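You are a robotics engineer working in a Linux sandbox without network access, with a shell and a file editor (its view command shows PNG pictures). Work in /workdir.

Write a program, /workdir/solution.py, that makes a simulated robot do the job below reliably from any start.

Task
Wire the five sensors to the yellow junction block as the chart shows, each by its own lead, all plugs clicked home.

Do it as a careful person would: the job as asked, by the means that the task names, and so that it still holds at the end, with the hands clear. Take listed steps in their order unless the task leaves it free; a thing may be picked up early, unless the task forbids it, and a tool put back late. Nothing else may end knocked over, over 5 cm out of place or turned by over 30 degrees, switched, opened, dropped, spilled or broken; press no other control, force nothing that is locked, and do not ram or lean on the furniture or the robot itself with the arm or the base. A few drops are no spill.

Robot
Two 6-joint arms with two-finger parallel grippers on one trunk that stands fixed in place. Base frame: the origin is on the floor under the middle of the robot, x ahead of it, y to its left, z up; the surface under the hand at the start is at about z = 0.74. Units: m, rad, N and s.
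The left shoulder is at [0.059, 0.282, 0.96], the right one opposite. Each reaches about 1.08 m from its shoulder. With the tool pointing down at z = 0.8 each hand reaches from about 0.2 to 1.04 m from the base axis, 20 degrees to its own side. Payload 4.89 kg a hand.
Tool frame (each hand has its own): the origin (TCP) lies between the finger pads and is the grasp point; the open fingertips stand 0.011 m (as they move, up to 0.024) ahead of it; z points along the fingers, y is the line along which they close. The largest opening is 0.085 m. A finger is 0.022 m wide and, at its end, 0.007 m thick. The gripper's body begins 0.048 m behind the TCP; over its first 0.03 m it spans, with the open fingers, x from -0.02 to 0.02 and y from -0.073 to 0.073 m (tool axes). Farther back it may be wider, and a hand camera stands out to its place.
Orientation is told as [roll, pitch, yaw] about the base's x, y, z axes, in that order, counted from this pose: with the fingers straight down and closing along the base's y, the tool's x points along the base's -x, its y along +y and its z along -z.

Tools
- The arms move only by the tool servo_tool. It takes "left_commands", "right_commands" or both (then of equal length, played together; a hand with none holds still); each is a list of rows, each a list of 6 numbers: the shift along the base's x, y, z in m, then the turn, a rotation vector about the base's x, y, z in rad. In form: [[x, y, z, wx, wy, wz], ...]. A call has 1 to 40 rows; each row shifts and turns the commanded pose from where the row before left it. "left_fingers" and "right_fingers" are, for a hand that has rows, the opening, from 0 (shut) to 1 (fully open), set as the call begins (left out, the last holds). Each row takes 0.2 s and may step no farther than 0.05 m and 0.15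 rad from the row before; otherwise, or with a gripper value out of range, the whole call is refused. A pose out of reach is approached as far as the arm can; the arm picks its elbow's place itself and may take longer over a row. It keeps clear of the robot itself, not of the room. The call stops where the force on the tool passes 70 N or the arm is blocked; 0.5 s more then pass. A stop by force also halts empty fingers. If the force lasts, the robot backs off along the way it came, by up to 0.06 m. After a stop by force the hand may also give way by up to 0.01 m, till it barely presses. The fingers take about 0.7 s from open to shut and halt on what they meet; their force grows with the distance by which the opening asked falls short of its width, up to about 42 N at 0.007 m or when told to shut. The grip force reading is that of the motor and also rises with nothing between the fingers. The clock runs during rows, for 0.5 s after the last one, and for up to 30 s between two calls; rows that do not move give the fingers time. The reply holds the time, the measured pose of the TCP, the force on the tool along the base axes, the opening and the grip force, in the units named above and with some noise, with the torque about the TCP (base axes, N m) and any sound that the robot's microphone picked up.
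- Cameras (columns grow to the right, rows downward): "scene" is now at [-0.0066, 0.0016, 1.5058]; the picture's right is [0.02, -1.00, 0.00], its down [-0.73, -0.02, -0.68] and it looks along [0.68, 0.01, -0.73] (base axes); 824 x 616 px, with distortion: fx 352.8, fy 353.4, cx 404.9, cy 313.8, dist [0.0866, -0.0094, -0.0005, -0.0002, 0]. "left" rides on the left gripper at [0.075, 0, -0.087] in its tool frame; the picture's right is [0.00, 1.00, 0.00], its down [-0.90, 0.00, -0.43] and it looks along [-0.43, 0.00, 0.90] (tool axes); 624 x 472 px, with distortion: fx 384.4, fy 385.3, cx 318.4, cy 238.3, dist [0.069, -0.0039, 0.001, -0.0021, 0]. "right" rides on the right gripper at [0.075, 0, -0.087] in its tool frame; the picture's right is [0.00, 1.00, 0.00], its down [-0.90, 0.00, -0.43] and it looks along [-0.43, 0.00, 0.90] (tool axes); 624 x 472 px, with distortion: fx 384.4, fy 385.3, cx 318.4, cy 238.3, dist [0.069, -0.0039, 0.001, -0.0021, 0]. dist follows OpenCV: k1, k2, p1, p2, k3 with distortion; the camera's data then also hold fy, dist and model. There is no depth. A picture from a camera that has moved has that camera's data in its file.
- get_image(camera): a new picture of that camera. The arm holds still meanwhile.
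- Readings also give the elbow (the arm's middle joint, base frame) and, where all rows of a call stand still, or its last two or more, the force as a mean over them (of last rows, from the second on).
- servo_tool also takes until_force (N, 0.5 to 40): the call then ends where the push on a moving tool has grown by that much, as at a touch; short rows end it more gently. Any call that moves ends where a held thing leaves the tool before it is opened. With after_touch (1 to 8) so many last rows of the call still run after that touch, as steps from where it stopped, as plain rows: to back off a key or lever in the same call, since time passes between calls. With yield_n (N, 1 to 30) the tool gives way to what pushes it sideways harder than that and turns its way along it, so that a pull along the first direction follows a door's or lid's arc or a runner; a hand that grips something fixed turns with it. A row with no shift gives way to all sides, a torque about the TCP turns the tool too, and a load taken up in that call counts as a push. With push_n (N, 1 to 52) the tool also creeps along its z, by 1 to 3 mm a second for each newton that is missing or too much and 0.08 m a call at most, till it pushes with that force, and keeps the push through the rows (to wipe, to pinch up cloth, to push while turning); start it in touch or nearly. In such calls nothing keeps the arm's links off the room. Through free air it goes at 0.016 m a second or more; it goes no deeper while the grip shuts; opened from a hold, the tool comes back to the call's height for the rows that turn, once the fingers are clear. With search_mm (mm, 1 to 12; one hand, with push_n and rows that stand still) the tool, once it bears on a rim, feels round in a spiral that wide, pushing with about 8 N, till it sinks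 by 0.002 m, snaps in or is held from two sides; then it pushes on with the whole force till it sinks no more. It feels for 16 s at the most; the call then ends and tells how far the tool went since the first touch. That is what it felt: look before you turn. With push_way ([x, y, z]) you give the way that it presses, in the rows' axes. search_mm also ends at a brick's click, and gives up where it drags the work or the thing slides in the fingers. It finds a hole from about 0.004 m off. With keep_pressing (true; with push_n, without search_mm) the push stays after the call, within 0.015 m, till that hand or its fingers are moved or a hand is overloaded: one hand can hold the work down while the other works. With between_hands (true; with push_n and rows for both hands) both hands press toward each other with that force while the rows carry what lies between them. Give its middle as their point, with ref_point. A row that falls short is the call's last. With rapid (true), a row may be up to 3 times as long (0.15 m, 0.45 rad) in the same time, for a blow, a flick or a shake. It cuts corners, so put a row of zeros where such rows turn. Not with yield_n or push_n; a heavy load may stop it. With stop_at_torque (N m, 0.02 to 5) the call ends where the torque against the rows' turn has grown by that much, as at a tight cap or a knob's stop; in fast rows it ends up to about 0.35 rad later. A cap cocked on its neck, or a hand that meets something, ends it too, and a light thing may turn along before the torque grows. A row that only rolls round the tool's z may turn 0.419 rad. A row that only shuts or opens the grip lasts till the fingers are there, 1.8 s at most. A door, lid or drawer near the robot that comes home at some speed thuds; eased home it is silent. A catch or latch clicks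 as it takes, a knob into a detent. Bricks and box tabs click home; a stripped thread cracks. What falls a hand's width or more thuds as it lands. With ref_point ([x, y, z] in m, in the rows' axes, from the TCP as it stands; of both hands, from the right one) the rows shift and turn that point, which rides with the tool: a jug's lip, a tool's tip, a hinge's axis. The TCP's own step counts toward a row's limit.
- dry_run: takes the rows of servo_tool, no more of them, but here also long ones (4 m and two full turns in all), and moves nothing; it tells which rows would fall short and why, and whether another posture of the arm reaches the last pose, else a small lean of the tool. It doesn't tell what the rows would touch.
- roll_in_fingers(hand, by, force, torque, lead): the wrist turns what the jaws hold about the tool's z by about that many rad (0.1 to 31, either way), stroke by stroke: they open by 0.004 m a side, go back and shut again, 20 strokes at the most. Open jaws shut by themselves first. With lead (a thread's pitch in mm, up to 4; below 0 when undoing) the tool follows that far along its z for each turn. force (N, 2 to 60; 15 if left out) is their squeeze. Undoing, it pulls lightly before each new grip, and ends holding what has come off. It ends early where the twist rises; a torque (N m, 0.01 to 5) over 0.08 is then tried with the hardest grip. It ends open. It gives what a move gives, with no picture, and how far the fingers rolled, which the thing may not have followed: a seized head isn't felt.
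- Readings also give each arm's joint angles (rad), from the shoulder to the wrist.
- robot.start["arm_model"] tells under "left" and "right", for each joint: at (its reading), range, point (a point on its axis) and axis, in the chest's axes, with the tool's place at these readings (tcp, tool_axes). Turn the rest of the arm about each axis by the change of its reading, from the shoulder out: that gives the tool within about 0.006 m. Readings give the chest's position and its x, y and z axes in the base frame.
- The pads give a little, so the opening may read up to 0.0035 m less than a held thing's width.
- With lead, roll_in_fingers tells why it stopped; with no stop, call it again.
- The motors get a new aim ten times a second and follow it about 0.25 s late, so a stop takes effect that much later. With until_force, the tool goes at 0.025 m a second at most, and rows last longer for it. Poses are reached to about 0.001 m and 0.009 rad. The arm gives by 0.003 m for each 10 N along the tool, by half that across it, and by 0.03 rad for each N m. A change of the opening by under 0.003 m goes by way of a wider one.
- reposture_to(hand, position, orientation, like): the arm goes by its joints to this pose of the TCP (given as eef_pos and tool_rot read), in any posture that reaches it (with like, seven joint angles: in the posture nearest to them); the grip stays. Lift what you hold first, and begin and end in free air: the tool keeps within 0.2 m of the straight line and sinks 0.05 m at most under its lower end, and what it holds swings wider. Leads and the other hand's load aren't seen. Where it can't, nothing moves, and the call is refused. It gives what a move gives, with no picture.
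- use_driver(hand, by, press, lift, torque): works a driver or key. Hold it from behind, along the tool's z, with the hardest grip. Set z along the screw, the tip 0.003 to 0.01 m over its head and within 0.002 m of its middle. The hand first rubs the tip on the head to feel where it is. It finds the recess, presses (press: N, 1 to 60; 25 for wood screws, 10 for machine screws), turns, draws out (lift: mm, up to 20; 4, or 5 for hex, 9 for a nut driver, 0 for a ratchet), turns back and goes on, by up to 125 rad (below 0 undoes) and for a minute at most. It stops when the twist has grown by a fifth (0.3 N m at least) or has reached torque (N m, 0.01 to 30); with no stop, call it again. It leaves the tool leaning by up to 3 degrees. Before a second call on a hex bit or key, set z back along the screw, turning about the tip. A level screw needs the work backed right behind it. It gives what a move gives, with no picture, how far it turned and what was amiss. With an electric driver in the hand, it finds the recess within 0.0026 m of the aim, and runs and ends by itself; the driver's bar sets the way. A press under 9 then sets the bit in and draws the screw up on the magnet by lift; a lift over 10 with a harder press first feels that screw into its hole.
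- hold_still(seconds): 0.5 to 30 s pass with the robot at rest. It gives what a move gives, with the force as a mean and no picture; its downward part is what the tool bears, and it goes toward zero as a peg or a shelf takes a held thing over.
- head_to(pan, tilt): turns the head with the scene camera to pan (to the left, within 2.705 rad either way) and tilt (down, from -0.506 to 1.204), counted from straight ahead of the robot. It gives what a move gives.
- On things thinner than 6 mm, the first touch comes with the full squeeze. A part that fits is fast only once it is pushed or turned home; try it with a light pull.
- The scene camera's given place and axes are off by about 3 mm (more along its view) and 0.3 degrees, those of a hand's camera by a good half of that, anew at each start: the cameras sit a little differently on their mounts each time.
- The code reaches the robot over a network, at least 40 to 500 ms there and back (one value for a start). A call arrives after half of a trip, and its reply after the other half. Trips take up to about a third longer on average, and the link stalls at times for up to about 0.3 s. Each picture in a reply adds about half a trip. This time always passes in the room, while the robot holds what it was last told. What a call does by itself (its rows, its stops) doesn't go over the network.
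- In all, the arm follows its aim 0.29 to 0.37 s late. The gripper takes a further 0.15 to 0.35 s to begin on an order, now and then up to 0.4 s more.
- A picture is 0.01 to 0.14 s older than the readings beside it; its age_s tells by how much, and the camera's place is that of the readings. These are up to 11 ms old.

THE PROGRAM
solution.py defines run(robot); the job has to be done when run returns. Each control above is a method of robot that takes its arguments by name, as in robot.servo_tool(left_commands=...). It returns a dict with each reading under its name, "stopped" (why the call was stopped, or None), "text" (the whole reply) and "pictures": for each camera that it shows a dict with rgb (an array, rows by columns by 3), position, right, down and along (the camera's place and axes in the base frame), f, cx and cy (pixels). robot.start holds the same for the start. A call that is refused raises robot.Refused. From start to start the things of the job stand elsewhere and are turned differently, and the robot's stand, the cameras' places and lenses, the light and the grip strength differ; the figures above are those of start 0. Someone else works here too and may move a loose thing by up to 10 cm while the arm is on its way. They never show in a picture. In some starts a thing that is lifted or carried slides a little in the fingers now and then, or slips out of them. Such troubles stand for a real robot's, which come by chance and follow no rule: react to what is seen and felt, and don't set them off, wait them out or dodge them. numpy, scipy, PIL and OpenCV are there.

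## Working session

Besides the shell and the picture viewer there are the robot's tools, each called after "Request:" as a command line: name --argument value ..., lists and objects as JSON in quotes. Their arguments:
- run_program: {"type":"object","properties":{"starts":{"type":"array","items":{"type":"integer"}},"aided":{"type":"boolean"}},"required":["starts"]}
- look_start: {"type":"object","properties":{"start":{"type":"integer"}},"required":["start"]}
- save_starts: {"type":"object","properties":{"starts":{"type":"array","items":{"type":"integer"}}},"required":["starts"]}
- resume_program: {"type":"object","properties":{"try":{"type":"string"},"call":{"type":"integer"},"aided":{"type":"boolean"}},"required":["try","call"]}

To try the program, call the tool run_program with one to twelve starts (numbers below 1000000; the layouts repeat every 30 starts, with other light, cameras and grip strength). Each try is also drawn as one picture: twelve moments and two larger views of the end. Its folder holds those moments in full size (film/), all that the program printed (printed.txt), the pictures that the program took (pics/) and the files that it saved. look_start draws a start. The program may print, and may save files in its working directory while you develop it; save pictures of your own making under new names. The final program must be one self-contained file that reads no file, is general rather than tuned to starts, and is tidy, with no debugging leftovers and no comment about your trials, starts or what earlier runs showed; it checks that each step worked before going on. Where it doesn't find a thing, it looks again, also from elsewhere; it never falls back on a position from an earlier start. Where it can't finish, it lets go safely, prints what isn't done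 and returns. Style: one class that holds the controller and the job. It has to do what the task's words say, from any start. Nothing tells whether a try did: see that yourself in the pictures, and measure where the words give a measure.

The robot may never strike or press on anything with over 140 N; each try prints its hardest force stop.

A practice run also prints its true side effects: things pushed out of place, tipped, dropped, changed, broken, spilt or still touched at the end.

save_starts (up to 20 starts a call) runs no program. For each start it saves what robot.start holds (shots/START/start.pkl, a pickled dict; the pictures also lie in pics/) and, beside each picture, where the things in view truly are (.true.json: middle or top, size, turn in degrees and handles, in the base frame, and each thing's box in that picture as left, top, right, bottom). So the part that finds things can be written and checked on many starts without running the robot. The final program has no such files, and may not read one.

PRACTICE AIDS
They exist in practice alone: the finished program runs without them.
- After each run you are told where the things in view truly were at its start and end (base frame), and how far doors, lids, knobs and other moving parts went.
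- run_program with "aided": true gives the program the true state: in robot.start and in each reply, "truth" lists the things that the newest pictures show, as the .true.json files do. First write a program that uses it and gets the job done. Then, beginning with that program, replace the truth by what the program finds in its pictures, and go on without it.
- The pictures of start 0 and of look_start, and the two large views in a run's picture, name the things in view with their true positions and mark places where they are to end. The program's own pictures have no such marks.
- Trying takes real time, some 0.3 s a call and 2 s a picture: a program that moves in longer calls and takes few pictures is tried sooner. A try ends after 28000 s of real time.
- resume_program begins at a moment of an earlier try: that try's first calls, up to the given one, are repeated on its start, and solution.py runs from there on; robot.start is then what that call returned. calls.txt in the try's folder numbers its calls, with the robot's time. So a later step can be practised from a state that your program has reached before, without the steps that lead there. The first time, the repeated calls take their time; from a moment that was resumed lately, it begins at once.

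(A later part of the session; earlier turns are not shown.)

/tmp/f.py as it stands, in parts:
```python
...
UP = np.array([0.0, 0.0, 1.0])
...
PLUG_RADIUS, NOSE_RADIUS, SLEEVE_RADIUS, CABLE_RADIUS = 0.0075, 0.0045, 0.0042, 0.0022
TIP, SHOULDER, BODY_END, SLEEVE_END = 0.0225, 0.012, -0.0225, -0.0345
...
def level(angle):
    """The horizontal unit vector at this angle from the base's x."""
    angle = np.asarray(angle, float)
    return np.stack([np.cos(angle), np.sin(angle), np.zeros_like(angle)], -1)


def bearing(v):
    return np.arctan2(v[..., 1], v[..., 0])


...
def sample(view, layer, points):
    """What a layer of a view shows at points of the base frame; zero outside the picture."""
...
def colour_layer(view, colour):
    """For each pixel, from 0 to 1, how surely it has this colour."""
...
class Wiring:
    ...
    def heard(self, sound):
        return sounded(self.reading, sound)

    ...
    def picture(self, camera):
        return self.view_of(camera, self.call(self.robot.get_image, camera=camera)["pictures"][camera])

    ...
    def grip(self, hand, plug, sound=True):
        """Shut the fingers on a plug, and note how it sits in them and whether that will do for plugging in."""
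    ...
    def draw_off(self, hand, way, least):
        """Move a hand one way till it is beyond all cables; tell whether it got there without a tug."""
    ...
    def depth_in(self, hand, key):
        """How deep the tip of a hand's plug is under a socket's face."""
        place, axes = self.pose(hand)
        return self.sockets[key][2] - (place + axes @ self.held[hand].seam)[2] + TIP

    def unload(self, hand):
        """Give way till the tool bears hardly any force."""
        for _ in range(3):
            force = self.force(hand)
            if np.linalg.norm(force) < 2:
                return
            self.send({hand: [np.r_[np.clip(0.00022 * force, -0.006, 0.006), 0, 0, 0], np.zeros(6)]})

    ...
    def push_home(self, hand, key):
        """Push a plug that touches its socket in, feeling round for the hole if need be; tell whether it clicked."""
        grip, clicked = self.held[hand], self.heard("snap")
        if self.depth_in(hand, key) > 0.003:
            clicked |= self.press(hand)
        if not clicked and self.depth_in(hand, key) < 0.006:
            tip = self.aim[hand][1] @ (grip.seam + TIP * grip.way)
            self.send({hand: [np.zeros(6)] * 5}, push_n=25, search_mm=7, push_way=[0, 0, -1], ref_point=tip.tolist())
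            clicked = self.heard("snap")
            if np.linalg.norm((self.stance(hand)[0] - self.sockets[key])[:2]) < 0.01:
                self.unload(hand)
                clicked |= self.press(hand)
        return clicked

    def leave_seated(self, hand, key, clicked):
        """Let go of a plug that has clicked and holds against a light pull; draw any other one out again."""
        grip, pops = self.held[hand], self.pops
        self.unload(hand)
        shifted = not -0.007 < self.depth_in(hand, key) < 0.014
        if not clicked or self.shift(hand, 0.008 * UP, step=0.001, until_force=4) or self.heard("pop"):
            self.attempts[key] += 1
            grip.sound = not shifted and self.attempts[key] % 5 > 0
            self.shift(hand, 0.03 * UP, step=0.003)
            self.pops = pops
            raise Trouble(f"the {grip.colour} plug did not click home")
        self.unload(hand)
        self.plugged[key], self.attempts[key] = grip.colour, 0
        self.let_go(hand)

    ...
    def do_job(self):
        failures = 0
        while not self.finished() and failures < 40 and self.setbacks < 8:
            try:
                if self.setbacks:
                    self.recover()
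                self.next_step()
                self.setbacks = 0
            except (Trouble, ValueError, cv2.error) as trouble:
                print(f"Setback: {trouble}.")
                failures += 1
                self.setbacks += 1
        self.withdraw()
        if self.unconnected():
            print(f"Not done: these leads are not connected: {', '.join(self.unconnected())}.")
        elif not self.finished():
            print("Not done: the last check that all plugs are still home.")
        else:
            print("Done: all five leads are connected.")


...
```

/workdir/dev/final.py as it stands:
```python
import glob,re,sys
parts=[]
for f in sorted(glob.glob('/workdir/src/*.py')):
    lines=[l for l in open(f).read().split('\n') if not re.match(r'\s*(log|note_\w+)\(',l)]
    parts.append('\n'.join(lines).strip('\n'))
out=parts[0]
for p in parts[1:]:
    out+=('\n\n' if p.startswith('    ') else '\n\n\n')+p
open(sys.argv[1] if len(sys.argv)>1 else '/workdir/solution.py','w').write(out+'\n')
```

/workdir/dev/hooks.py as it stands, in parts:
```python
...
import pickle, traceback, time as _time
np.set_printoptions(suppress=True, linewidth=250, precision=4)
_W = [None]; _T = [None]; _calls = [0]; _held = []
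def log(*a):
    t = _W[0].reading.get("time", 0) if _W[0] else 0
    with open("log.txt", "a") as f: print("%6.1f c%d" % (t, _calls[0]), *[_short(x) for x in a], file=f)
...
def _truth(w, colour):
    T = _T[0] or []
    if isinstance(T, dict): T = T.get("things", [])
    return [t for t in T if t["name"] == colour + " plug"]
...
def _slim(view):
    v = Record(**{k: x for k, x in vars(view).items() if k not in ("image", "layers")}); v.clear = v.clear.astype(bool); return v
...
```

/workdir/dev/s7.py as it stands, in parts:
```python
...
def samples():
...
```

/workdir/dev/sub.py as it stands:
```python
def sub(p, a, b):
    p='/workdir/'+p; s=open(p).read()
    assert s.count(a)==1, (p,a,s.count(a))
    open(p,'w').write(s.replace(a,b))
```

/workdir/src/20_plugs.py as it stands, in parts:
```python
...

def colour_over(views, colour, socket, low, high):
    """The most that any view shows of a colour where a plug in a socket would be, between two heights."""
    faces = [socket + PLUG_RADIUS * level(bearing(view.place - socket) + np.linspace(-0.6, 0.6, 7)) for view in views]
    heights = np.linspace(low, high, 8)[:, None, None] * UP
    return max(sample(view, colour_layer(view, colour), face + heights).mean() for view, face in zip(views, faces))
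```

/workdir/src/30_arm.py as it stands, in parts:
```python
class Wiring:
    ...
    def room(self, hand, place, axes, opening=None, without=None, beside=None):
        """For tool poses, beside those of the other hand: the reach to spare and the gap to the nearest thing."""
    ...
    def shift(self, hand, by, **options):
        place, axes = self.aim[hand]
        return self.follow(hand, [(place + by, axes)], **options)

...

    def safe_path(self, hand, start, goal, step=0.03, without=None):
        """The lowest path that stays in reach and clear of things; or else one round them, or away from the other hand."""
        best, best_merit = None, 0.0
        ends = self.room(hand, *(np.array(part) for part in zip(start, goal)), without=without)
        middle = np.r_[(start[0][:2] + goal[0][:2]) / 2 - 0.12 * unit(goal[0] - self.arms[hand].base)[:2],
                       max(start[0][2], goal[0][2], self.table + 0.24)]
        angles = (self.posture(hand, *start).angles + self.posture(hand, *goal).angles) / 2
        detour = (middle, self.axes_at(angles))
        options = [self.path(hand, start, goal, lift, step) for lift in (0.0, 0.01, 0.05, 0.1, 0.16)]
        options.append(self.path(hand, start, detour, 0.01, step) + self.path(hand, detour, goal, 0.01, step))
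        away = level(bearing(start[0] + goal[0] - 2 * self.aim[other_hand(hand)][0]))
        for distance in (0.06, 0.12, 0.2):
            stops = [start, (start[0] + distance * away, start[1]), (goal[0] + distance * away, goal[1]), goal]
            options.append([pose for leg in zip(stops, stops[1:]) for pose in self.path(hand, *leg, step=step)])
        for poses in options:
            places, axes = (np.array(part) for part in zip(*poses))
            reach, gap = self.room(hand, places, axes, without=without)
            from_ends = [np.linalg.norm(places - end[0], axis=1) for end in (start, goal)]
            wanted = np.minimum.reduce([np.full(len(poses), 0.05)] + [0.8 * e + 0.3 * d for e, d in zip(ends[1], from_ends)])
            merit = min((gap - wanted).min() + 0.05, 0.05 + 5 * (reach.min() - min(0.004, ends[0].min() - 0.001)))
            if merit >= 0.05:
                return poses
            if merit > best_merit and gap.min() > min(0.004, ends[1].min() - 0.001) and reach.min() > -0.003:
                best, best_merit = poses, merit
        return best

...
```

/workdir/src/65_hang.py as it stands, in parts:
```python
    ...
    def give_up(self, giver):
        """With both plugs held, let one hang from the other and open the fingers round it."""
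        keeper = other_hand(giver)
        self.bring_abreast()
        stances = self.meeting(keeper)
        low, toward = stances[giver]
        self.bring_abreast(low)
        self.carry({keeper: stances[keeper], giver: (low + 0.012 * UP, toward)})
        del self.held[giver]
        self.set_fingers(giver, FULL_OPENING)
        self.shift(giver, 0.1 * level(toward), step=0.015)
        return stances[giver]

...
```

```bash
cd /workdir/dev && python - <<'E'
from sub import sub
sub('src/30_arm.py','def safe_path(self, hand, start, goal, step=0.03, without=None):','def safe_path(self, hand, start, goal, step):')
sub('src/30_arm.py','zip(start, goal)), without=without)','zip(start, goal)))')
sub('src/30_arm.py','reach, gap = self.room(hand, places, axes, without=without)','reach, gap = self.room(hand, places, axes)')
sub('src/65_hang.py','self.shift(giver, 0.1 * level(toward), step=0.015)','self.draw_off(giver, level(toward), 0.1)')
E
cd ..; for s in 171 175 176 179; do echo == $s; sed -n '/INJECT/,$p' runs/031_start$s/log.txt | grep -E "INJ|INSP|TROUBLE|STEP|  !|rest|  grip |push|FETCH|back [^N]|pinch" | sed -E 's/np.float32//g; s/ +/ /g; s/seam=.*sound/sound/; s/(0\.[0-9]{2})[0-9]+\)/\1)/g' | cut -c1-140 | head -48; done
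```

```text
== 171
 741.6 c264 INJECT ('port', 0)
 758.0 c270 grip left 0.0145 28.5 {colour=orange sound=True}
 766.8 c278 ! ['heard: pop']
 769.4 c279 rest -0.0005 False
 802.1 c288 INSPECT {('sensor', 2): (0.99), ('port', 4): (0.90), ('sensor', 1): (0.93), ('port', 0): (0.0), ('sensor', 3): (0.89), ('port', 
 826.3 c295 grip left 0.0001 20.5 {colour=orange sound=True}
 835.6 c297 TROUBLE the orange plug was not gripped well 
 841.4 c298 STEP orange [] True
 856.7 c303 grip left 0.0153 27.9 {colour=orange sound=True}
 856.7 c305 ! ['heard: pop']
 861.1 c306 ! stopped in row 4 (left hand): the held thing left the tool; the commanded pose is now the []
 862.6 c306 TROUBLE a hand was stopped: stopped in row 4 (left hand): the held thing left the tool; the commanded pose is now the measured o
 862.6 c306 STEP orange ['left'] False
 862.6 c307 ! ['heard: pop']
 867.4 c308 ! ['heard: pop']
 873.5 c308 TROUBLE the orange plug has slipped out of the left hand 
 873.5 c309 ! ['heard: thud']
 897.5 c315 INSPECT {('sensor', 2): (1.0), ('port', 4): (0.82), ('sensor', 3): (0.0), ('port', 1): (0.0), ('sensor', 4): (1.0), ('port', 2):
 914.8 c320 grip right 0.0001 24.3 {colour=blue sound=True}
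 926.6 c322 TROUBLE the blue plug was not gripped well 
 932.3 c323 STEP blue [] True
 954.0 c330 grip left 0.0002 20.7 {colour=blue sound=True}
 963.3 c332 TROUBLE the blue plug was not gripped well 
 986.3 c338 FETCH {cost=18.0757 plug={colour=green seam=[0.6139 0.2483 0.7479] way=[ 0.5104 -0.8599 0. ] swell=-0.1883 doubt=0.022} hand=lef
1007.8 c345 grip left 0.0149 27.7 {colour=green sound=True}
1010.4 c347 STEP green ['left'] False
1057.6 c362 grip right 0.0146 27.6 {colour=green sound=True}
1059.8 c364 STEP green ['left', 'right'] False
1084.2 c374 push True 0.0105 [-0.6 -1.1 0.4] [0. 0.0003]
1093.9 c377 STEP green ['right'] True
1121.5 c388 push True 0.0129 [ 1.4 -0.3 1.1] [ 0.0004 -0.0001]
1177.8 c404 FETCH {cost=19.0 colour=blue hand=left place=[0.8272 0.2789 0.7639] due=False}
1194.6 c409 pinch 0.0002 [-0.0005 0.0022 0.0035] [-0.0189 0.2801 0. ]
1201.3 c412 TROUBLE the blue cable was not pinched 
1224.7 c419 FETCH {cost=21.0 colour=blue hand=left place=[0.8364 0.2473 0.7639] due=False}
1238.5 c424 pinch 0.0 [-0.0003 -0.0012 0.0039] [-0.0189 0.2801 0. ]
1245.2 c427 TROUBLE the blue cable was not pinched 
1266.0 c433 FETCH {cost=16.0269 colour=blue hand=left place=[0.7794 0.2856 0.7639] due=False}
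1283.0 c439 pinch 0.004 [0.0011 0.0002 0.0008] [-0.0189 0.2801 0. ]
1322.0 c450 FETCH {cost=3.8369 plug={colour=blue seam=[0.6204 0.3862 0.7479] way=[ 0.7016 -0.7126 0. ] swell=-0.1173 doubt=0.0267} hand=left
1349.4 c458 grip left 0.015 28.0 {colour=blue sound=True}
1352.1 c460 STEP blue ['left'] False
1399.8 c475 grip right 0.0147 28.3 {colour=blue sound=True}
1402.1 c477 STEP blue ['left', 'right'] False
1433.5 c491 push True 0.0134 [-1.3 -0.3 2.4] [0.0004 0.0003]
1445.6 c497 back tug 0.0695 True [-2.2 2.6 -0.4] [0.01, 0.05, 0.07]
1455.4 c500 STEP blue ['left'] True
1482.3 c511 push True 0.0105 [ 0.5 -1.2 1.4] [-0.0001 0. ]
== 175
 736.4 c286 INJECT ('port', 0)
 751.6 c292 grip left 0.0148 30.0 {colour=orange sound=True}
 758.9 c300 ! ['heard: pop']
 761.0 c301 rest 0.002 False
 792.2 c310 INSPECT {('sensor', 2): (1.0), ('port', 4): (0.77), ('sensor', 1): (1.0), ('port', 0): (0.0), ('sensor', 3): (1.0), ('port', 1):
 813.7 c316 grip left 0.0 21.7 {colour=orange sound=True}
 822.5 c318 TROUBLE the orange plug was not gripped well 
 828.2 c319 STEP orange [] True
 843.9 c325 grip left 0.0148 30.0 {colour=orange sound=True}
 843.9 c327 ! ['heard: pop']
 849.4 c328 STEP orange ['left'] False
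 849.4 c329 ! ['heard: pop']
 852.6 c330 ! ['heard: pop']
 884.4 c338 TROUBLE the hanging orange plug is out of reach 
 892.5 c339 STEP orange ['left'] False
 939.1 c355 grip right 0.0146 29.4 {colour=orange sound=True}
 941.3 c357 STEP orange ['left', 'right'] False
 982.9 c370 push False -0.0015 [0.6 0.2 3. ] [ 0.0071 -0.0018]
 986.8 c372 TROUBLE the orange plug did not click home 
 986.8 c372 STEP orange ['left', 'right'] False
1048.5 c398 push False 0.0041 [-1.7 -2.4 1.6] [ 0.0006 -0.0074]
1054.8 c402 TROUBLE the orange plug did not click home 
1054.8 c402 STEP orange ['left', 'right'] False
1108.9 c426 push False 0.005 [ 1. -0.8 0.5] [ 0.0015 -0.0057]
1111.7 c427 TROUBLE the orange plug did not click home 
1111.7 c427 STEP orange ['left', 'right'] False
1170.0 c452 push False 0.0057 [ 0.3 -0.6 1.2] [ 0.0003 -0.0045]
1172.7 c453 TROUBLE the orange plug did not click home 
1172.7 c453 STEP orange ['left', 'right'] False
1230.9 c476 push True 0.0091 [-3.2 1.9 1. ] [ 0.0007 -0.0034]
1247.7 c484 STEP orange ['right'] True
1274.6 c495 push True 0.0129 [-0.8 1. 2.6] [ 0.0003 -0.0001]
1314.9 c509 INSPECT {('sensor', 2): (0.99), ('port', 4): (0.80), ('sensor', 3): (0.0), ('port', 1): (0.0), ('sensor', 4): (1.0), ('port', 2)
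1331.1 c514 grip right 0.0 25.1 {colour=blue sound=True}
1342.3 c516 TROUBLE the blue plug was not gripped well 
1347.9 c517 STEP blue [] True
1369.7 c525 grip left 0.0 24.2 {colour=blue sound=True}
1380.6 c527 TROUBLE the blue plug was not gripped well 
1402.4 c533 FETCH {cost=7.4789 plug={colour=blue seam=[0.9233 0.2759 0.749 ] way=[0.659 0.7521 0. ] swell=0.1849 doubt=0.0287} hand=left sla
1421.4 c540 grip left 0.0148 29.7 {colour=blue sound=True}
1423.7 c542 STEP blue ['left'] False
1468.9 c558 grip right 0.0147 30.1 {colour=blue sound=True}
1470.6 c560 STEP blue ['left', 'right'] False
1498.8 c571 push True 0.0124 [0. 0.8 2.6] [ 0.0011 -0. ]
1517.1 c577 STEP blue ['left'] True
1538.2 c588 TROUBLE the blue plug did not click home 
1538.2 c588 STEP blue ['left'] True
1560.1 c596 grip right 0.0148 29.9 {colour=blue sound=True}
== 176
 703.3 c266 INJECT ('port', 1)
 719.1 c273 grip left 0.0154 33.3 {colour=blue sound=True}
 727.7 c282 ! ['heard: pop']
 730.3 c283 rest -0.0005 False
 762.5 c292 INSPECT {('sensor', 2): (0.99), ('port', 4): (0.96), ('sensor', 1): (0.12), ('port', 0): (1.0), ('sensor', 3): (1.0), ('port', 1
 787.7 c300 grip left 0.0146 32.4 {colour=orange sound=True}
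 814.9 c308 TROUBLE the left hand does not get to its pose 
 841.0 c315 grip right 0.0146 33.0 {colour=red sound=True}
 876.7 c330 grip right 0.0149 33.3 {colour=black sound=True}
 912.5 c342 grip left 0.0155 33.0 {colour=black sound=True}
 951.0 c357 grip left 0.0148 32.6 {colour=orange sound=True}
 987.5 c369 grip right 0.0154 32.6 {colour=blue sound=True}
1019.3 c381 grip right 0.0143 32.8 {colour=red sound=True}
1045.4 c391 FETCH {cost=3.6249 plug={colour=green seam=[0.7069 0.1906 0.7486] way=[-0.3269 -0.945 0. ] swell=-0.0326 doubt=0.0266} hand=left
1066.1 c399 grip left 0.0146 33.0 {colour=green sound=True}
1068.4 c401 STEP green ['left'] False
1110.5 c415 grip right 0.0149 32.3 {colour=green sound=True}
1112.2 c417 STEP green ['left', 'right'] False
1133.3 c425 push True 0.0126 [-1.3 -0.6 2.8] [0. 0.0007]
1146.8 c429 STEP green ['right'] True
1178.6 c442 push True 0.0133 [ 0.3 -0.3 0.3] [ 0.0023 -0.0007]
1215.0 c453 INSPECT {('port', 1): 1.0} 0.0
1238.4 c460 grip left 0.0 26.6 {colour=blue sound=True}
1249.3 c462 TROUBLE the blue plug was not gripped well 
1255.0 c463 STEP blue [] True
1274.4 c469 grip right 0.0152 32.8 {colour=blue sound=True}
1274.4 c471 ! ['heard: pop']
1280.1 c472 STEP blue ['right'] False
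1280.1 c473 ! ['heard: pop']
1283.2 c474 ! ['heard: pop']
1342.9 c492 grip left 0.0148 32.5 {colour=blue sound=True}
1346.0 c494 STEP blue ['right', 'left'] False
1369.0 c504 push False 0.0067 [0.2 1.4 1.9] [ 0.0005 -0.0003]
1375.4 c508 TROUBLE the blue plug did not click home 
1375.4 c508 STEP blue ['right', 'left'] False
1419.1 c532 push True 0.0105 [-1.1 1.3 2.3] [ 0.0005 -0.0005]
1433.0 c536 STEP blue ['left'] True
1462.4 c548 push True 0.0074 [-2.4 0.9 3.8] [ 0.0004 -0.0004]
1498.5 c560 INSPECT {('sensor', 1): (1.0), ('port', 2): (0.0), ('port', 4): (0.90), ('sensor', 2): (0.45), ('port', 0): (1.0), ('sensor', 4)
1521.4 c566 grip left 0.0003 26.8 {colour=red sound=True}
1532.2 c568 TROUBLE the red plug was not gripped well 
1537.8 c569 STEP red [] True
1557.4 c575 grip right 0.0 26.6 {colour=red sound=True}
1567.1 c577 TROUBLE the red plug was not gripped well 
1589.6 c584 FETCH {cost=10.8562 plug={colour=red seam=[ 0.8521 -0.2256 0.7486] way=[-0.5253 -0.8509 0. ] swell=0.4949 doubt=0.0308} hand=rig
1604.8 c590 grip right 0.0148 32.5 {colour=red sound=True}
1607.1 c592 STEP red ['right'] False
1669.5 c615 grip left 0.0151 32.5 {colour=red sound=True}
== 179
 748.9 c289 INJECT ('port', 1)
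 762.3 c294 grip left 0.0147 26.5 {colour=blue sound=True}
 770.9 c303 ! ['heard: pop']
 773.5 c304 rest 0.0001 False
 805.7 c313 INSPECT {('sensor', 2): (0.98), ('port', 4): (0.94), ('sensor', 1): (1.0), ('port', 0): (1.0), ('sensor', 3): (0.96), ('port', 1
 828.8 c320 grip left 0.0 21.8 {colour=blue sound=True}
 839.8 c322 TROUBLE the blue plug was not gripped well 
 845.4 c323 STEP blue [] True
 864.0 c329 grip right 0.0146 26.9 {colour=blue sound=True}
 864.0 c331 ! ['heard: pop']
 869.7 c332 STEP blue ['right'] False
 869.7 c333 ! ['heard: pop']
 872.8 c334 ! ['heard: pop']
 917.4 c348 grip left 0.015 27.2 {colour=blue sound=True}
 919.6 c350 STEP blue ['right', 'left'] False
 940.7 c358 push True 0.0106 [-0.1 0.7 -0.3] [0.0003 0.0001]
 957.1 c364 STEP blue ['left'] True
 982.9 c375 push True 0.012 [ 1. 0.8 -0.6] [ 0.0001 -0.0002]
1017.1 c385 INSPECT {('sensor', 2): (0.98), ('port', 4): (0.95), ('sensor', 1): (1.0), ('port', 0): (0.99), ('sensor', 4): (0.0), ('port', 2
1035.8 c392 grip right 0.0001 21.7 {colour=red sound=True}
1045.5 c394 TROUBLE the red plug was not gripped well 
1051.1 c395 STEP red [] True
1072.3 c402 grip left 0.0 21.9 {colour=red sound=True}
1083.0 c404 TROUBLE the red plug was not gripped well 
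1093.9 c407 FETCH {cost=3.9366 plug={colour=green seam=[0.5279 0.1166 0.748 ] way=[-0.2837 -0.9589 0. ] swell=-0.0925 doubt=0.0294} hand=lef
1113.0 c413 grip left 0.0148 26.9 {colour=green sound=True}
1115.3 c415 STEP green ['left'] False
1166.3 c430 grip right 0.0149 26.8 {colour=green sound=True}
1168.1 c432 STEP green ['left', 'right'] False
1193.9 c442 push False 0.0129 [-0.8 0.8 4.1] [-0.0003 0.0005]
1200.4 c446 TROUBLE the green plug did not click home 
1200.4 c446 STEP green ['left', 'right'] False
1243.6 c468 push True 0.0163 [-1.9 -0.2 0.4] [ 0.0001 -0.0003]
1256.1 c471 STEP green ['right'] True
1281.6 c482 push True 0.0111 [ 0. -0.2 0.6] [0.0006 0.0001]
1310.2 c491 FETCH {cost=8.68 plug={colour=red seam=[ 0.7759 -0.1893 0.748 ] way=[ 0.2024 -0.9793 0. ] swell=0.127 doubt=0.0298} hand=right s
1325.2 c497 grip right 0.0146 27.1 {colour=red sound=True}
1327.5 c499 STEP red ['right'] False
1376.3 c515 grip left 0.0149 27.1 {colour=red sound=True}
1378.2 c517 STEP red ['right', 'left'] False
1434.2 c536 grip right 0.0146 26.6 {colour=red sound=True}
1436.4 c538 STEP red ['left', 'right'] False
1459.4 c548 push True 0.012 [-1.5 1.4 3.2] [0.0003 0.0003]
1471.6 c552 STEP red ['left'] True
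1517.3 c567 push False 0.0119 [-0.7 0.5 17.6] [-0.0044 -0.0043]
1523.6 c571 TROUBLE the red plug did not click home 
1523.6 c571 STEP red ['left'] True
1536.7 c580 TROUBLE the red plug has shifted in the fingers 
```

```bash
cd /workdir/dev && python - <<'E'
from sub import sub
sub('src/20_plugs.py','''def colour_over(views, colour, socket, low, high):
    """The most that any view shows of a colour where a plug in a socket would be, between two heights."""
    faces = [socket + PLUG_RADIUS * level(bearing(view.place - socket) + np.linspace(-0.6, 0.6, 7)) for view in views]
    heights = np.linspace(low, high, 8)[:, None, None] * UP
    return max(sample(view, colour_layer(view, colour), face + heights).mean() for view, face in zip(views, faces))
''','''def colour_over(views, colour, socket, low, high):
    """The most that any view shows of a colour where a plug in a socket would be, between two heights."""
    faces = [socket + PLUG_RADIUS * level(bearing(view.place - socket) + np.linspace(-0.6, 0.6, 7)) for view in views]
    heights = np.linspace(low, high, 8)[:, None, None] * UP
    return max(sample(view, colour_layer(view, colour), face + heights).mean() for view, face in zip(views, faces))


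def seat_gap(view, colour, socket):
    """How far the plug between a hand's fingers is seen to stand out of a socket; zero if its seam is hidden."""
    view.clear[:] = 1
    gaps = np.arange(-0.003, 0.006, 0.00025)
    steps = [colour_over([view], colour, socket, seam, seam + 0.003) - colour_over([view], colour, socket, seam - 0.003, seam) for seam in SHOULDER + gaps]
    return gaps[np.argmax(steps)] if max(steps) > 0.5 else 0.0
''')
E
cat > s9.py <<'E'
exec(open('/workdir/dev/s7.py').read().split("if __name__=='__main__':\n    S")[0])
S=samples(); S.sort(key=lambda x:(x[1],x[2][0],x[4]))
import collections
D=collections.defaultdict(list)
for v,c,key,s,z,t,d,w in S:
    g=seat_gap(v,c,s); D[c,key[0],z].append(round(g*1000,2))
for k in D: print(k,*D[k])
E
python s9.py
```

```text
('black', 'port', 0) -0.5 0.0 0.25 -0.25 -0.5
('black', 'port', 9) 5.75
('black', 'sensor', 0) 0.0 0.0 0.0 0.0 0.5
('blue', 'port', 0) 0.0 0.0 1.0 1.25 0.0 -0.25 -0.5
('blue', 'sensor', 0) -0.5 0.0 -0.75 -1.75 0.0 0.0 0.0 0.0 0.0
('blue', 'sensor', 9) 0.0
('green', 'port', 0) 0.5 0.0 0.0
('green', 'sensor', 0) -0.25 -0.5 -0.5
('orange', 'port', 0) -1.0 -0.75 -0.75 -0.5 -0.5 -0.5 -0.75 -0.5 -0.5 -0.5 -0.5 -0.25 -0.75 -0.75 -0.5
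('orange', 'port', 8) 0.0
('orange', 'port', 9) 0.0
('orange', 'sensor', 0) -0.75 -0.5 0.0 0.0 0.0 0.0 0.0 0.0 -0.25 0.0 0.0 0.0 -0.25 -1.0
('red', 'port', 0) 0.5 0.0
('red', 'port', 3) 3.25
('red', 'sensor', 0) -1.25 -1.25 -1.0
```

```bash
cd /workdir/dev && python - <<'E'
from sub import sub
sub('src/70_insert.py','''    def leave_seated(self, hand, key, clicked):
        """Let go of a plug that has clicked and holds against a light pull; draw any other one out again."""
''','''    def sits_home(self, hand, key):
        """Try a plug with a light pull, push it right down again, and look whether it is down: a cable may lie under it."""
        if self.shift(hand, 0.008 * UP, step=0.0007, until_force=4) or self.heard("pop"):
            return False
        self.shift(hand, -0.012 * UP, step=0.001, until_force=12)
        self.unload(hand)
        view = self.picture(hand)
        gap = seat_gap(view, self.held[hand].colour, self.sockets[key])
        note_gap(self, hand, key, view, gap)
        return gap < 0.0018 + 0.0003 * self.attempts[key]

    def leave_seated(self, hand, key, clicked):
        """Let go of a plug that has clicked and sits home; draw any other one out again."""
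''')
sub('src/70_insert.py','''if not clicked or self.shift(hand, 0.008 * UP, step=0.001, until_force=4) or self.heard("pop"):''','''if not (clicked and self.sits_home(hand, key)):''')
sub('src/70_insert.py','self.attempts[key] % 5 > 0','self.attempts[key] % 3 > 0')
sub('src/70_insert.py','''        self.unload(hand)
        self.plugged[key], self.attempts[key] = grip.colour, 0''','''        self.plugged[key], self.attempts[key] = grip.colour, 0''')
sub('src/80_job.py','self.setbacks < 8','self.setbacks < 14')
E
cat >> hooks.py <<'E'
_gaps = []
def note_gap(w, hand, key, view, gap):
    colour = w.held[hand].colour
    T = sorted(_truth(w, colour), key=lambda t: np.linalg.norm(t["centre"] - w.sockets[key]))[:1]
    z = round(1000 * (T[0]["centre"][2] - (0.819 if key[0] == "sensor" else 0.789))) if T else None
    _gaps.append(dict(view=_slim(view), key=key, colour=colour, socket=w.sockets[key], z=z, tilt=T[0]["tilt"] if T else None, gap=gap))
    pickle.dump(_gaps, open("gaps.pkl", "wb"))
    log("  gap", key, colour, round(gap * 1000, 2), "true", z, w.depth_in(hand, key))
E
sed -i 's/^np.set_printoptions(suppress=True, linewidth=250, precision=4)/np.set_printoptions(suppress=True, linewidth=250, precision=4, legacy="1.25"); np.seterr(invalid="ignore")/' hooks.py
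cd ..; mv dev/extra.py old/extra_032.py; ./build.sh; python dev/final.py /tmp/f.py && python dev/lint.py /tmp/f.py
```

```text
1715 solution.py
never used __init__
never used run
```

Request:
run_program --starts '[167,174,180,181,182,183,184,185,186,187,188,189]' --aided true

```text
start 167: the program ran to its end; ended at 1089 s after 384 calls; force stops 0; side effects: none; picture: runs/033_start167/film.png
truly, at the start (base frame, m): green lead middle [0.525, 0.389, 0.743]; green plug middle [0.556, 0.264, 0.747], turned -155.0 degrees; green plug middle [0.6, 0.285, 0.747], turned 25.0 degrees; orange lead middle [0.788, -0.313, 0.743]; orange plug middle [0.714, -0.208, 0.747], turned 25.0 degrees; orange plug middle [0.758, -0.188, 0.747], turned 25.0 degrees; black lead middle [0.732, 0.284, 0.743]; black plug middle [0.712, 0.157, 0.747], turned -178.0 degrees; black plug middle [0.76, 0.159, 0.747], turned 2.0 degrees; blue lead middle [0.497, -0.26, 0.741]; blue plug middle [0.54, -0.139, 0.747], turned -31.0 degrees; blue plug middle [0.581, -0.163, 0.747], turned -31.0 degrees; red lead middle [0.641, 0.428, 0.743]; red plug middle [0.683, 0.307, 0.747], turned -150.0 degrees; red plug middle [0.725, 0.33, 0.747], turned 30.0 degrees
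truly, at the end (base frame, m): green lead middle [0.78, 0.052, 0.822]; green plug middle [0.666, -0.006, 0.789], turned 65.0 degrees; green plug middle [0.799, 0.162, 0.819], turned 98.0 degrees; orange lead middle [0.711, 0.073, 0.828]; orange plug middle [0.666, 0.162, 0.789], turned 6.0 degrees; orange plug middle [0.8, 0.106, 0.819], turned 135.0 degrees; black lead middle [0.77, -0.04, 0.867]; black plug middle [0.8, 0.05, 0.819], turned 96.0 degrees; black plug middle [0.666, -0.062, 0.789], turned 93.0 degrees; blue lead middle [0.785, 0.095, 0.834]; blue plug middle [0.666, 0.106, 0.789], turned 129.0 degrees; blue plug middle [0.8, -0.006, 0.819], turned 104.0 degrees; red lead middle [0.742, -0.019, 0.807]; red plug middle [0.666, 0.05, 0.789], turned 151.0 degrees; red plug middle [0.801, -0.063, 0.819], turned 66.0 degrees
Done: all five leads are connected.
plugged 10 t 1088.8

start 174: the program ran to its end; ended at 973 s after 377 calls; force stops 0; side effects: none; picture: runs/033_start174/film.png
truly, at the start (base frame, m): green lead middle [0.471, 0.348, 0.743]; green plug middle [0.47, 0.22, 0.747], turned -170.0 degrees; green plug middle [0.518, 0.229, 0.747], turned 11.0 degrees; orange lead middle [0.692, -0.253, 0.743]; orange plug middle [0.705, -0.125, 0.747], turned -16.0 degrees; orange plug middle [0.751, -0.139, 0.747], turned -16.0 degrees; black lead middle [0.697, 0.447, 0.744]; black plug middle [0.712, 0.323, 0.747], turned 20.0 degrees; black plug middle [0.762, 0.331, 0.747], turned 18.0 degrees; blue lead middle [0.617, -0.247, 0.743]; blue plug middle [0.601, -0.12, 0.747], turned -3.0 degrees; blue plug middle [0.649, -0.123, 0.747], turned 176.0 degrees; red lead middle [0.635, 0.434, 0.744]; red plug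 middle [0.607, 0.309, 0.747], turned 178.0 degrees; red plug middle [0.656, 0.307, 0.747], turned -1.0 degrees; wiring chart middle [0.945, 0.123, 0.873], turned -77.0 degrees
truly, at the end (base frame, m): green lead middle [0.735, 0.09, 0.83]; green plug middle [0.616, 0.044, 0.789], turned 37.0 degrees; green plug middle [0.751, 0.211, 0.819], turned 96.0 degrees; orange lead middle [0.689, 0.138, 0.803]; orange plug middle [0.75, 0.156, 0.819], turned 11.0 degrees; orange plug middle [0.616, 0.212, 0.789], turned 35.0 degrees; black lead middle [0.68, 0.083, 0.821]; black plug middle [0.751, 0.1, 0.819], turned -91.0 degrees; black plug middle [0.617, -0.012, 0.789], turned -36.0 degrees; blue lead middle [0.701, 0.127, 0.81]; blue plug middle [0.75, 0.044, 0.819], turned 89.0 degrees; blue plug middle [0.616, 0.156, 0.789], turned -148.0 degrees; red lead middle [0.724, 0.1, 0.838]; red plug middle [0.75, -0.012, 0.819], turned 124.0 degrees; red plug middle [0.616, 0.1, 0.789], turned 177.0 degrees
Done: all five leads are connected.
plugged 10 t 973.4

start 180: the program ran to its end; ended at 983 s after 387 calls; force stops 0; side effects: none; picture: runs/033_start180/film.png
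truly, at the start (base frame, m): green lead middle [0.666, 0.263, 0.743]; green plug middle [0.606, 0.153, 0.747], turned 155.0 degrees; green plug middle [0.65, 0.133, 0.747], turned -24.0 degrees; orange lead middle [0.733, -0.331, 0.743]; orange plug middle [0.723, -0.202, 0.747], turned -6.0 degrees; orange plug middle [0.771, -0.208, 0.747], turned -6.0 degrees; black lead middle [0.933, 0.364, 0.743]; black plug middle [0.868, 0.254, 0.747], turned 160.0 degrees; black plug middle [0.913, 0.237, 0.747], turned -20.0 degrees; blue lead middle [0.574, -0.32, 0.743]; blue plug middle [0.626, -0.202, 0.747], turned -35.0 degrees; blue plug middle [0.666, -0.23, 0.747], turned -34.0 degrees; red lead middle [0.769, 0.327, 0.743]; red plug middle [0.691, 0.225, 0.747], turned 153.0 degrees; red plug middle [0.734, 0.203, 0.747], turned -27.0 degrees
truly, at the end (base frame, m): green lead middle [0.798, 0.02, 0.813]; green plug middle [0.85, 0.112, 0.819], turned 94.0 degrees; green plug middle [0.716, -0.056, 0.789], turned 10.0 degrees; orange lead middle [0.788, 0.025, 0.826]; orange plug middle [0.85, 0.056, 0.819], turned 55.0 degrees; orange plug middle [0.717, 0.113, 0.789], turned 44.0 degrees; black lead middle [0.798, -0.068, 0.809]; black plug middle [0.85, 0.0, 0.819], turned 91.0 degrees; black plug middle [0.717, -0.111, 0.789], turned 20.0 degrees; blue lead middle [0.787, -0.007, 0.809]; blue plug middle [0.85, -0.056, 0.819], turned 89.0 degrees; blue plug middle [0.716, 0.056, 0.789], turned 133.0 degrees; red lead middle [0.807, 0.002, 0.846]; red plug middle [0.716, 0.0, 0.789], turned 176.0 degrees; red plug middle [0.85, -0.112, 0.819], turned 14.0 degrees
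Setback: the red plug has slipped out of the left hand.
Done: all five leads are connected.
plugged 10 t 983.4

start 181: the program ran to its end; ended at 1002 s after 399 calls; force stops 0; side effects: none; picture: runs/033_start181/film.png
truly, at the start (base frame, m): green lead middle [0.548, 0.324, 0.743]; green plug middle [0.517, 0.2, 0.747], turned 176.0 degrees; green plug middle [0.565, 0.197, 0.747], turned -3.0 degrees; orange lead middle [0.732, -0.381, 0.745]; orange plug middle [0.677, -0.267, 0.747], turned 32.0 degrees; orange plug middle [0.719, -0.262, 0.748], turned -162.0 degrees; black lead middle [0.834, 0.327, 0.743]; black plug middle [0.772, 0.214, 0.747], turned 162.0 degrees; black plug middle [0.818, 0.199, 0.747], turned -17.0 degrees; blue lead middle [0.604, -0.33, 0.743]; blue plug middle [0.531, -0.219, 0.747], turned 26.0 degrees; blue plug middle [0.578, -0.209, 0.747], turned -158.0 degrees; red lead middle [0.617, 0.364, 0.743]; red plug middle [0.604, 0.236, 0.747], turned -175.0 degrees; red plug middle [0.652, 0.24, 0.747], turned 5.0 degrees; wiring chart middle [0.937, -0.089, 0.873], turned -97.0 degrees
truly, at the end (base frame, m): green lead middle [0.671, 0.014, 0.848]; green plug middle [0.75, 0.112, 0.819], turned -23.0 degrees; green plug middle [0.616, -0.056, 0.789], turned -26.0 degrees; orange lead middle [0.663, 0.014, 0.842]; orange plug middle [0.616, 0.112, 0.789], turned -145.0 degrees; orange plug middle [0.75, 0.056, 0.819], turned -148.0 degrees; black lead middle [0.689, -0.055, 0.808]; black plug middle [0.75, 0.0, 0.819], turned 97.0 degrees; black plug middle [0.616, -0.112, 0.789], turned 72.0 degrees; blue lead middle [0.737, 0.04, 0.831]; blue plug middle [0.75, -0.056, 0.819],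 turned 90.0 degrees; blue plug middle [0.616, 0.056, 0.789], turned -97.0 degrees; red lead middle [0.726, 0.001, 0.847]; red plug middle [0.75, -0.111, 0.819], turned 82.0 degrees; red plug middle [0.616, 0.0, 0.789], turned 178.0 degrees
Setback: the green plug did not click home.
Done: all five leads are connected.
plugged 10 t 1001.7

start 182: the program ran to its end; ended at 872 s after 352 calls; force stops 0; side effects: none; picture: runs/033_start182/film.png
truly, at the start (base frame, m): green lead middle [0.657, 0.176, 0.744]; green plug middle [0.628, 0.049, 0.747], turned 3.0 degrees; green plug middle [0.676, 0.051, 0.747], turned 4.0 degrees; orange lead middle [0.766, -0.334, 0.746]; orange plug middle [0.811, -0.213, 0.747], turned 149.0 degrees; orange plug middle [0.851, -0.24, 0.747], turned 147.0 degrees; black lead middle [0.965, 0.308, 0.743]; black plug middle [0.875, 0.216, 0.747], turned 146.0 degrees; black plug middle [0.915, 0.19, 0.747], turned -33.0 degrees; blue lead middle [0.712, -0.354, 0.743]; blue plug middle [0.635, -0.252, 0.747], turned 26.0 degrees; blue plug middle [0.677, -0.231, 0.747], turned -157.0 degrees; red lead middle [0.73, 0.277, 0.743]; red plug middle [0.668, 0.164, 0.747], turned 161.0 degrees; red plug middle [0.713, 0.149, 0.747], turned -18.0 degrees
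truly, at the end (base frame, m): green lead middle [0.885, -0.062, 0.838]; green plug middle [0.766, -0.106, 0.789], turned -12.0 degrees; green plug middle [0.9, 0.062, 0.819], turned 93.0 degrees; orange lead middle [0.829, -0.031, 0.834]; orange plug middle [0.9, 0.006, 0.819], turned 38.0 degrees; orange plug middle [0.766, 0.062, 0.789], turned 32.0 degrees; black lead middle [0.849, -0.125, 0.808]; black plug middle [0.9, -0.05, 0.819], turned 107.0 degrees; black plug middle [0.767, -0.161, 0.789], turned 15.0 degrees; blue lead middle [0.871, -0.001, 0.844]; blue plug middle [0.9, -0.106, 0.819], turned 84.0 degrees; blue plug middle [0.766, 0.006, 0.789], turned -102.0 degrees; red lead middle [0.875, -0.05, 0.858]; red plug middle [0.9, -0.162, 0.819], turned 100.0 degrees; red plug middle [0.766, -0.05, 0.789], turned -170.0 degrees
Done: all five leads are connected.
plugged 10 t 871.6

start 183: the program ran to its end; ended at 860 s after 331 calls; force stops 0; side effects: none; picture: runs/033_start183/film.png
truly, at the start (base frame, m): green lead middle [0.575, 0.355, 0.744]; green plug middle [0.514, 0.241, 0.747], turned -14.0 degrees; green plug middle [0.565, 0.227, 0.747], turned -19.0 degrees; orange lead middle [0.677, -0.284, 0.743]; orange plug middle [0.677, -0.155, 0.747], turned -11.0 degrees; orange plug middle [0.725, -0.164, 0.747], turned -10.0 degrees; black lead middle [0.777, 0.357, 0.743]; black plug middle [0.7, 0.254, 0.747], turned 153.0 degrees; black plug middle [0.743, 0.233, 0.747], turned -26.0 degrees; blue lead middle [0.511, -0.268, 0.743]; blue plug middle [0.537, -0.142, 0.747], turned -23.0 degrees; blue plug middle [0.582, -0.16, 0.747], turned 157.0 degrees; red lead middle [0.582, 0.434, 0.745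]; red plug middle [0.617, 0.308, 0.747], turned -156.0 degrees; red plug middle [0.659, 0.334, 0.748], turned -139.0 degrees
truly, at the end (base frame, m): green lead middle [0.726, 0.043, 0.871]; green plug middle [0.75, 0.162, 0.819], turned -85.0 degrees; green plug middle [0.616, -0.006, 0.789], turned -160.0 degrees; orange lead middle [0.689, 0.07, 0.834]; orange plug middle [0.75, 0.106, 0.819], turned 104.0 degrees; orange plug middle [0.616, 0.162, 0.789], turned 29.0 degrees; black lead middle [0.729, -0.046, 0.824]; black plug middle [0.75, 0.05, 0.819], turned 91.0 degrees; black plug middle [0.616, -0.062, 0.789], turned -44.0 degrees; blue lead middle [0.734, 0.094, 0.832]; blue plug middle [0.616, 0.106, 0.789], turned 164.0 degrees; blue plug middle [0.75, -0.006, 0.819], turned 81.0 degrees; red lead middle [0.706, 0.057, 0.854]; red plug middle [0.75, -0.062, 0.819], turned 133.0 degrees; red plug middle [0.616, 0.05, 0.789], turned 172.0 degrees
Done: all five leads are connected.
plugged 10 t 860.2

start 184: the program ran to its end; ended at 1024 s after 357 calls; force stops 0; side effects: none; picture: runs/033_start184/film.png
truly, at the start (base frame, m): green lead middle [0.502, 0.326, 0.743]; green plug middle [0.49, 0.198, 0.747], turned -175.0 degrees; green plug middle [0.538, 0.203, 0.747], turned 6.0 degrees; orange lead middle [0.766, -0.306, 0.743]; orange plug middle [0.732, -0.182, 0.747], turned 5.0 degrees; orange plug middle [0.779, -0.178, 0.747], turned 5.0 degrees; black lead middle [0.767, 0.402, 0.744]; black plug middle [0.784, 0.279, 0.747], turned -160.0 degrees; black plug middle [0.831, 0.285, 0.747], turned 19.0 degrees; blue lead middle [0.516, -0.198, 0.743]; blue plug middle [0.481, -0.074, 0.747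], turned 5.0 degrees; blue plug middle [0.529, -0.07, 0.747], turned -175.0 degrees; red lead middle [0.7, 0.365, 0.746]; red plug middle [0.668, 0.24, 0.747], turned -4.0 degrees; red plug middle [0.714, 0.239, 0.747], turned -1.0 degrees
truly, at the end (base frame, m): green lead middle [0.736, 0.041, 0.836]; green plug middle [0.616, -0.006, 0.789], turned 38.0 degrees; green plug middle [0.75, 0.162, 0.819], turned 96.0 degrees; orange lead middle [0.687, 0.093, 0.797]; orange plug middle [0.616, 0.162, 0.789], turned 34.0 degrees; orange plug middle [0.75, 0.106, 0.819], turned 127.0 degrees; black lead middle [0.726, -0.047, 0.841]; black plug middle [0.617, -0.062, 0.789], turned 75.0 degrees; black plug middle [0.75, 0.05, 0.819], turned 87.0 degrees; blue lead middle [0.733, 0.094, 0.832]; blue plug middle [0.75, -0.006, 0.819], turned 81.0 degrees; blue plug middle [0.616, 0.106, 0.789], turned -120.0 degrees; red lead middle [0.694, 0.024, 0.811]; red plug middle [0.616, 0.05, 0.789], turned -169.0 degrees; red plug middle [0.75, -0.062, 0.819], turned 126.0 degrees
Done: all five leads are connected.
plugged 10 t 1024.2

start 185: the program ran to its end; ended at 950 s after 357 calls; force stops 0; side effects: none; picture: runs/033_start185/film.png
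truly, at the start (base frame, m): green lead middle [0.672, 0.23, 0.743]; green plug middle [0.676, 0.102, 0.747], turned -168.0 degrees; green plug middle [0.723, 0.112, 0.747], turned 13.0 degrees; orange lead middle [0.916, -0.437, 0.743]; orange plug middle [0.87, -0.317, 0.747], turned 11.0 degrees; orange plug middle [0.917, -0.308, 0.747], turned 11.0 degrees; black lead middle [0.906, 0.249, 0.743]; black plug middle [0.864, 0.128, 0.747], turned 171.0 degrees; black plug middle [0.912, 0.121, 0.747], turned -8.0 degrees; blue lead middle [0.679, -0.466, 0.743]; blue plug middle [0.732, -0.349, 0.747], turned -35.0 degrees; blue plug middle [0.772, -0.377, 0.747], turned 145.0 degrees; red lead middle [0.793, 0.234, 0.743]; red plug middle [0.766, 0.108, 0.747], turned 179.0 degrees; red plug middle [0.814, 0.107, 0.747], turned -1.0 degrees
truly, at the end (base frame, m): green lead middle [0.862, -0.099, 0.824]; green plug middle [0.766, -0.156, 0.789], turned 76.0 degrees; green plug middle [0.9, 0.012, 0.819], turned 94.0 degrees; orange lead middle [0.829, -0.06, 0.806]; orange plug middle [0.766, 0.013, 0.789], turned 34.0 degrees; orange plug middle [0.899, -0.044, 0.819], turned 121.0 degrees; black lead middle [0.877, -0.191, 0.822]; black plug middle [0.9, -0.1, 0.819], turned 109.0 degrees; black plug middle [0.766, -0.212, 0.789], turned -19.0 degrees; blue lead middle [0.873, -0.052, 0.838]; blue plug middle [0.766, -0.044, 0.789], turned 138.0 degrees; blue plug middle [0.9, -0.156, 0.819], turned 84.0 degrees; red lead middle [0.833, -0.127, 0.822]; red plug middle [0.767, -0.1, 0.789], turned -178.0 degrees; red plug middle [0.9, -0.212, 0.819], turned 124.0 degrees
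Done: all five leads are connected.
plugged 10 t 950.1

start 186: the program ran to its end; ended at 1010 s after 422 calls; force stops 0; side effects: none; picture: runs/033_start186/film.png
truly, at the start (base frame, m): green lead middle [0.541, 0.281, 0.743]; green plug middle [0.474, 0.172, 0.747], turned -21.0 degrees; green plug middle [0.518, 0.154, 0.747], turned -21.0 degrees; orange lead middle [0.611, -0.425, 0.743]; orange plug middle [0.652, -0.303, 0.747], turned -29.0 degrees; orange plug middle [0.694, -0.326, 0.747], turned -29.0 degrees; black lead middle [0.766, 0.243, 0.743]; black plug middle [0.713, 0.126, 0.747], turned 166.0 degrees; black plug middle [0.76, 0.114, 0.747], turned -13.0 degrees; blue lead middle [0.41, -0.33, 0.743]; blue plug middle [0.435, -0.204, 0.747], turned -23.0 degrees; blue plug middle [0.48, -0.222, 0.747], turned -23.0 degrees; red lead middle [0.612, 0.262, 0.743]; red plug middle [0.57, 0.14, 0.747], turned 172.0 degrees; red plug middle [0.618, 0.133, 0.747], turned -7.0 degrees; wiring chart middle [0.887, -0.228, 0.873], turned -95.0 degrees
truly, at the end (base frame, m): green lead middle [0.657, -0.094, 0.837]; green plug middle [0.7, 0.013, 0.819], turned 100.0 degrees; green plug middle [0.566, -0.156, 0.789], turned -46.0 degrees; orange lead middle [0.635, -0.076, 0.82]; orange plug middle [0.7, -0.044, 0.819], turned 60.0 degrees; orange plug middle [0.566, 0.012, 0.789], turned 30.0 degrees; black lead middle [0.636, -0.152, 0.808]; black plug middle [0.7, -0.1, 0.819], turned 94.0 degrees; black plug middle [0.566, -0.212, 0.789], turned 67.0 degrees; blue lead middle [0.665, -0.053, 0.817]; blue plug middle [0.567, -0.043, 0.789], turned 179.0 degrees; blue plug middle [0.7, -0.155, 0.819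], turned 105.0 degrees; red lead middle [0.678, -0.101, 0.845]; red plug middle [0.7, -0.212, 0.819], turned 73.0 degrees; red plug middle [0.566, -0.1, 0.789], turned 178.0 degrees
Setback: the green plug did not click home.
Setback: the green plug did not click home.
Done: all five leads are connected.
plugged 10 t 1009.9

start 187: the program ran to its end; ended at 918 s after 338 calls; force stops 0; side effects: none; picture: runs/033_start187/film.png
truly, at the start (base frame, m): green lead middle [0.479, 0.361, 0.743]; green plug middle [0.497, 0.234, 0.747], turned -162.0 degrees; green plug middle [0.542, 0.25, 0.747], turned 19.0 degrees; orange lead middle [0.634, -0.271, 0.743]; orange plug middle [0.682, -0.152, 0.747], turned -33.0 degrees; orange plug middle [0.722, -0.178, 0.747], turned -32.0 degrees; black lead middle [0.701, 0.313, 0.743]; black plug middle [0.715, 0.188, 0.747], turned -177.0 degrees; black plug middle [0.762, 0.197, 0.747], turned 19.0 degrees; blue lead middle [0.485, -0.317, 0.743]; blue plug middle [0.531, -0.197, 0.747], turned -32.0 degrees; blue plug middle [0.572, -0.223, 0.747], turned 148.0 degrees; red lead middle [0.68, 0.395, 0.745]; red plug middle [0.587, 0.311, 0.747], turned 149.0 degrees; red plug middle [0.665, 0.255, 0.748], turned 177.0 degrees
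truly, at the end (base frame, m): green lead middle [0.734, -0.009, 0.838]; green plug middle [0.616, -0.056, 0.789], turned 11.0 degrees; green plug middle [0.75, 0.112, 0.819], turned 99.0 degrees; orange lead middle [0.684, 0.021, 0.83]; orange plug middle [0.75, 0.056, 0.819], turned 55.0 degrees; orange plug middle [0.616, 0.112, 0.789], turned 37.0 degrees; black lead middle [0.698, -0.071, 0.81]; black plug middle [0.75, 0.0, 0.819], turned 100.0 degrees; black plug middle [0.616, -0.112, 0.789], turned 6.0 degrees; blue lead middle [0.702, 0.025, 0.816]; blue plug middle [0.75, -0.056, 0.819], turned 90.0 degrees; blue plug middle [0.616, 0.056, 0.789], turned -164.0 degrees; red lead middle [0.731, -0.014, 0.817]; red plug middle [0.75, -0.112, 0.819], turned 78.0 degrees; red plug middle [0.616, 0.0, 0.789], turned 135.0 degrees
Done: all five leads are connected.
plugged 10 t 917.4

start 188: the program ran to its end; ended at 955 s after 351 calls; force stops 0; side effects: none; picture: runs/033_start188/film.png
truly, at the start (base frame, m): green lead middle [0.584, 0.153, 0.743]; green plug middle [0.535, 0.037, 0.747], turned 161.0 degrees; green plug middle [0.581, 0.022, 0.747], turned -18.0 degrees; orange lead middle [0.678, -0.381, 0.743]; orange plug middle [0.72, -0.258, 0.747], turned -34.0 degrees; orange plug middle [0.76, -0.285, 0.747], turned -34.0 degrees; black lead middle [0.824, 0.196, 0.743]; black plug middle [0.755, 0.087, 0.747], turned 158.0 degrees; black plug middle [0.8, 0.07, 0.747], turned -22.0 degrees; blue lead middle [0.582, -0.463, 0.743]; blue plug middle [0.605, -0.336, 0.747], turned -21.0 degrees; blue plug middle [0.65, -0.354, 0.747], turned 159.0 degrees; red lead middle [0.654, 0.226, 0.743]; red plug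 middle [0.612, 0.105, 0.747], turned 171.0 degrees; red plug middle [0.659, 0.098, 0.747], turned -8.0 degrees
truly, at the end (base frame, m): green lead middle [0.751, -0.079, 0.813]; green plug middle [0.8, 0.012, 0.819], turned 90.0 degrees; green plug middle [0.666, -0.156, 0.789], turned 13.0 degrees; orange lead middle [0.732, -0.078, 0.833]; orange plug middle [0.8, -0.044, 0.819], turned 75.0 degrees; orange plug middle [0.666, 0.012, 0.789], turned 37.0 degrees; black lead middle [0.779, -0.194, 0.823]; black plug middle [0.8, -0.1, 0.819], turned 91.0 degrees; black plug middle [0.666, -0.212, 0.789], turned -47.0 degrees; blue lead middle [0.783, -0.053, 0.834]; blue plug middle [0.666, -0.044, 0.789], turned 155.0 degrees; blue plug middle [0.8, -0.156, 0.819], turned 85.0 degrees; red lead middle [0.778, -0.102, 0.849]; red plug middle [0.8, -0.212, 0.819], turned 72.0 degrees; red plug middle [0.666, -0.1, 0.789], turned 177.0 degrees
Done: all five leads are connected.
plugged 10 t 954.7

start 189: the program ran to its end; ended at 933 s after 362 calls; force stops 0; side effects: none; picture: runs/033_start189/film.png
truly, at the start (base frame, m): green lead middle [0.646, 0.39, 0.743]; green plug middle [0.604, 0.269, 0.747], turned 171.0 degrees; green plug middle [0.652, 0.262, 0.747], turned -8.0 degrees; orange lead middle [0.799, -0.334, 0.743]; orange plug middle [0.789, -0.206, 0.747], turned -6.0 degrees; orange plug middle [0.837, -0.211, 0.747], turned -6.0 degrees; black lead middle [0.776, 0.432, 0.745]; black plug middle [0.826, 0.313, 0.748], turned 21.0 degrees; black plug middle [0.862, 0.339, 0.747], turned 33.0 degrees; blue lead middle [0.634, -0.294, 0.743]; blue plug middle [0.675, -0.172, 0.747], turned -29.0 degrees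; blue plug middle [0.717, -0.196, 0.747], turned 150.0 degrees; red lead middle [0.759, 0.373, 0.743]; red plug middle [0.727, 0.248, 0.747], turned 0.0 degrees; red plug middle [0.776, 0.246, 0.747], turned -3.0 degrees
truly, at the end (base frame, m): green lead middle [0.809, 0.054, 0.842]; green plug middle [0.85, 0.162, 0.819], turned 98.0 degrees; green plug middle [0.716, -0.006, 0.789], turned -42.0 degrees; orange lead middle [0.789, 0.074, 0.821]; orange plug middle [0.85, 0.106, 0.819], turned 65.0 degrees; orange plug middle [0.716, 0.162, 0.789], turned 31.0 degrees; black lead middle [0.806, -0.029, 0.808]; black plug middle [0.716, -0.062, 0.789], turned 78.0 degrees; black plug middle [0.85, 0.05, 0.819], turned 98.0 degrees; blue lead middle [0.807, 0.072, 0.811]; blue plug middle [0.716, 0.106, 0.789], turned 89.0 degrees; blue plug middle [0.85, -0.006, 0.819], turned 89.0 degrees; red lead middle [0.827, 0.049, 0.846]; red plug middle [0.85, -0.062, 0.819], turned 102.0 degrees; red plug middle [0.717, 0.05, 0.789], turned -173.0 degrees
Done: all five leads are connected.
plugged 10 t 932.8
```

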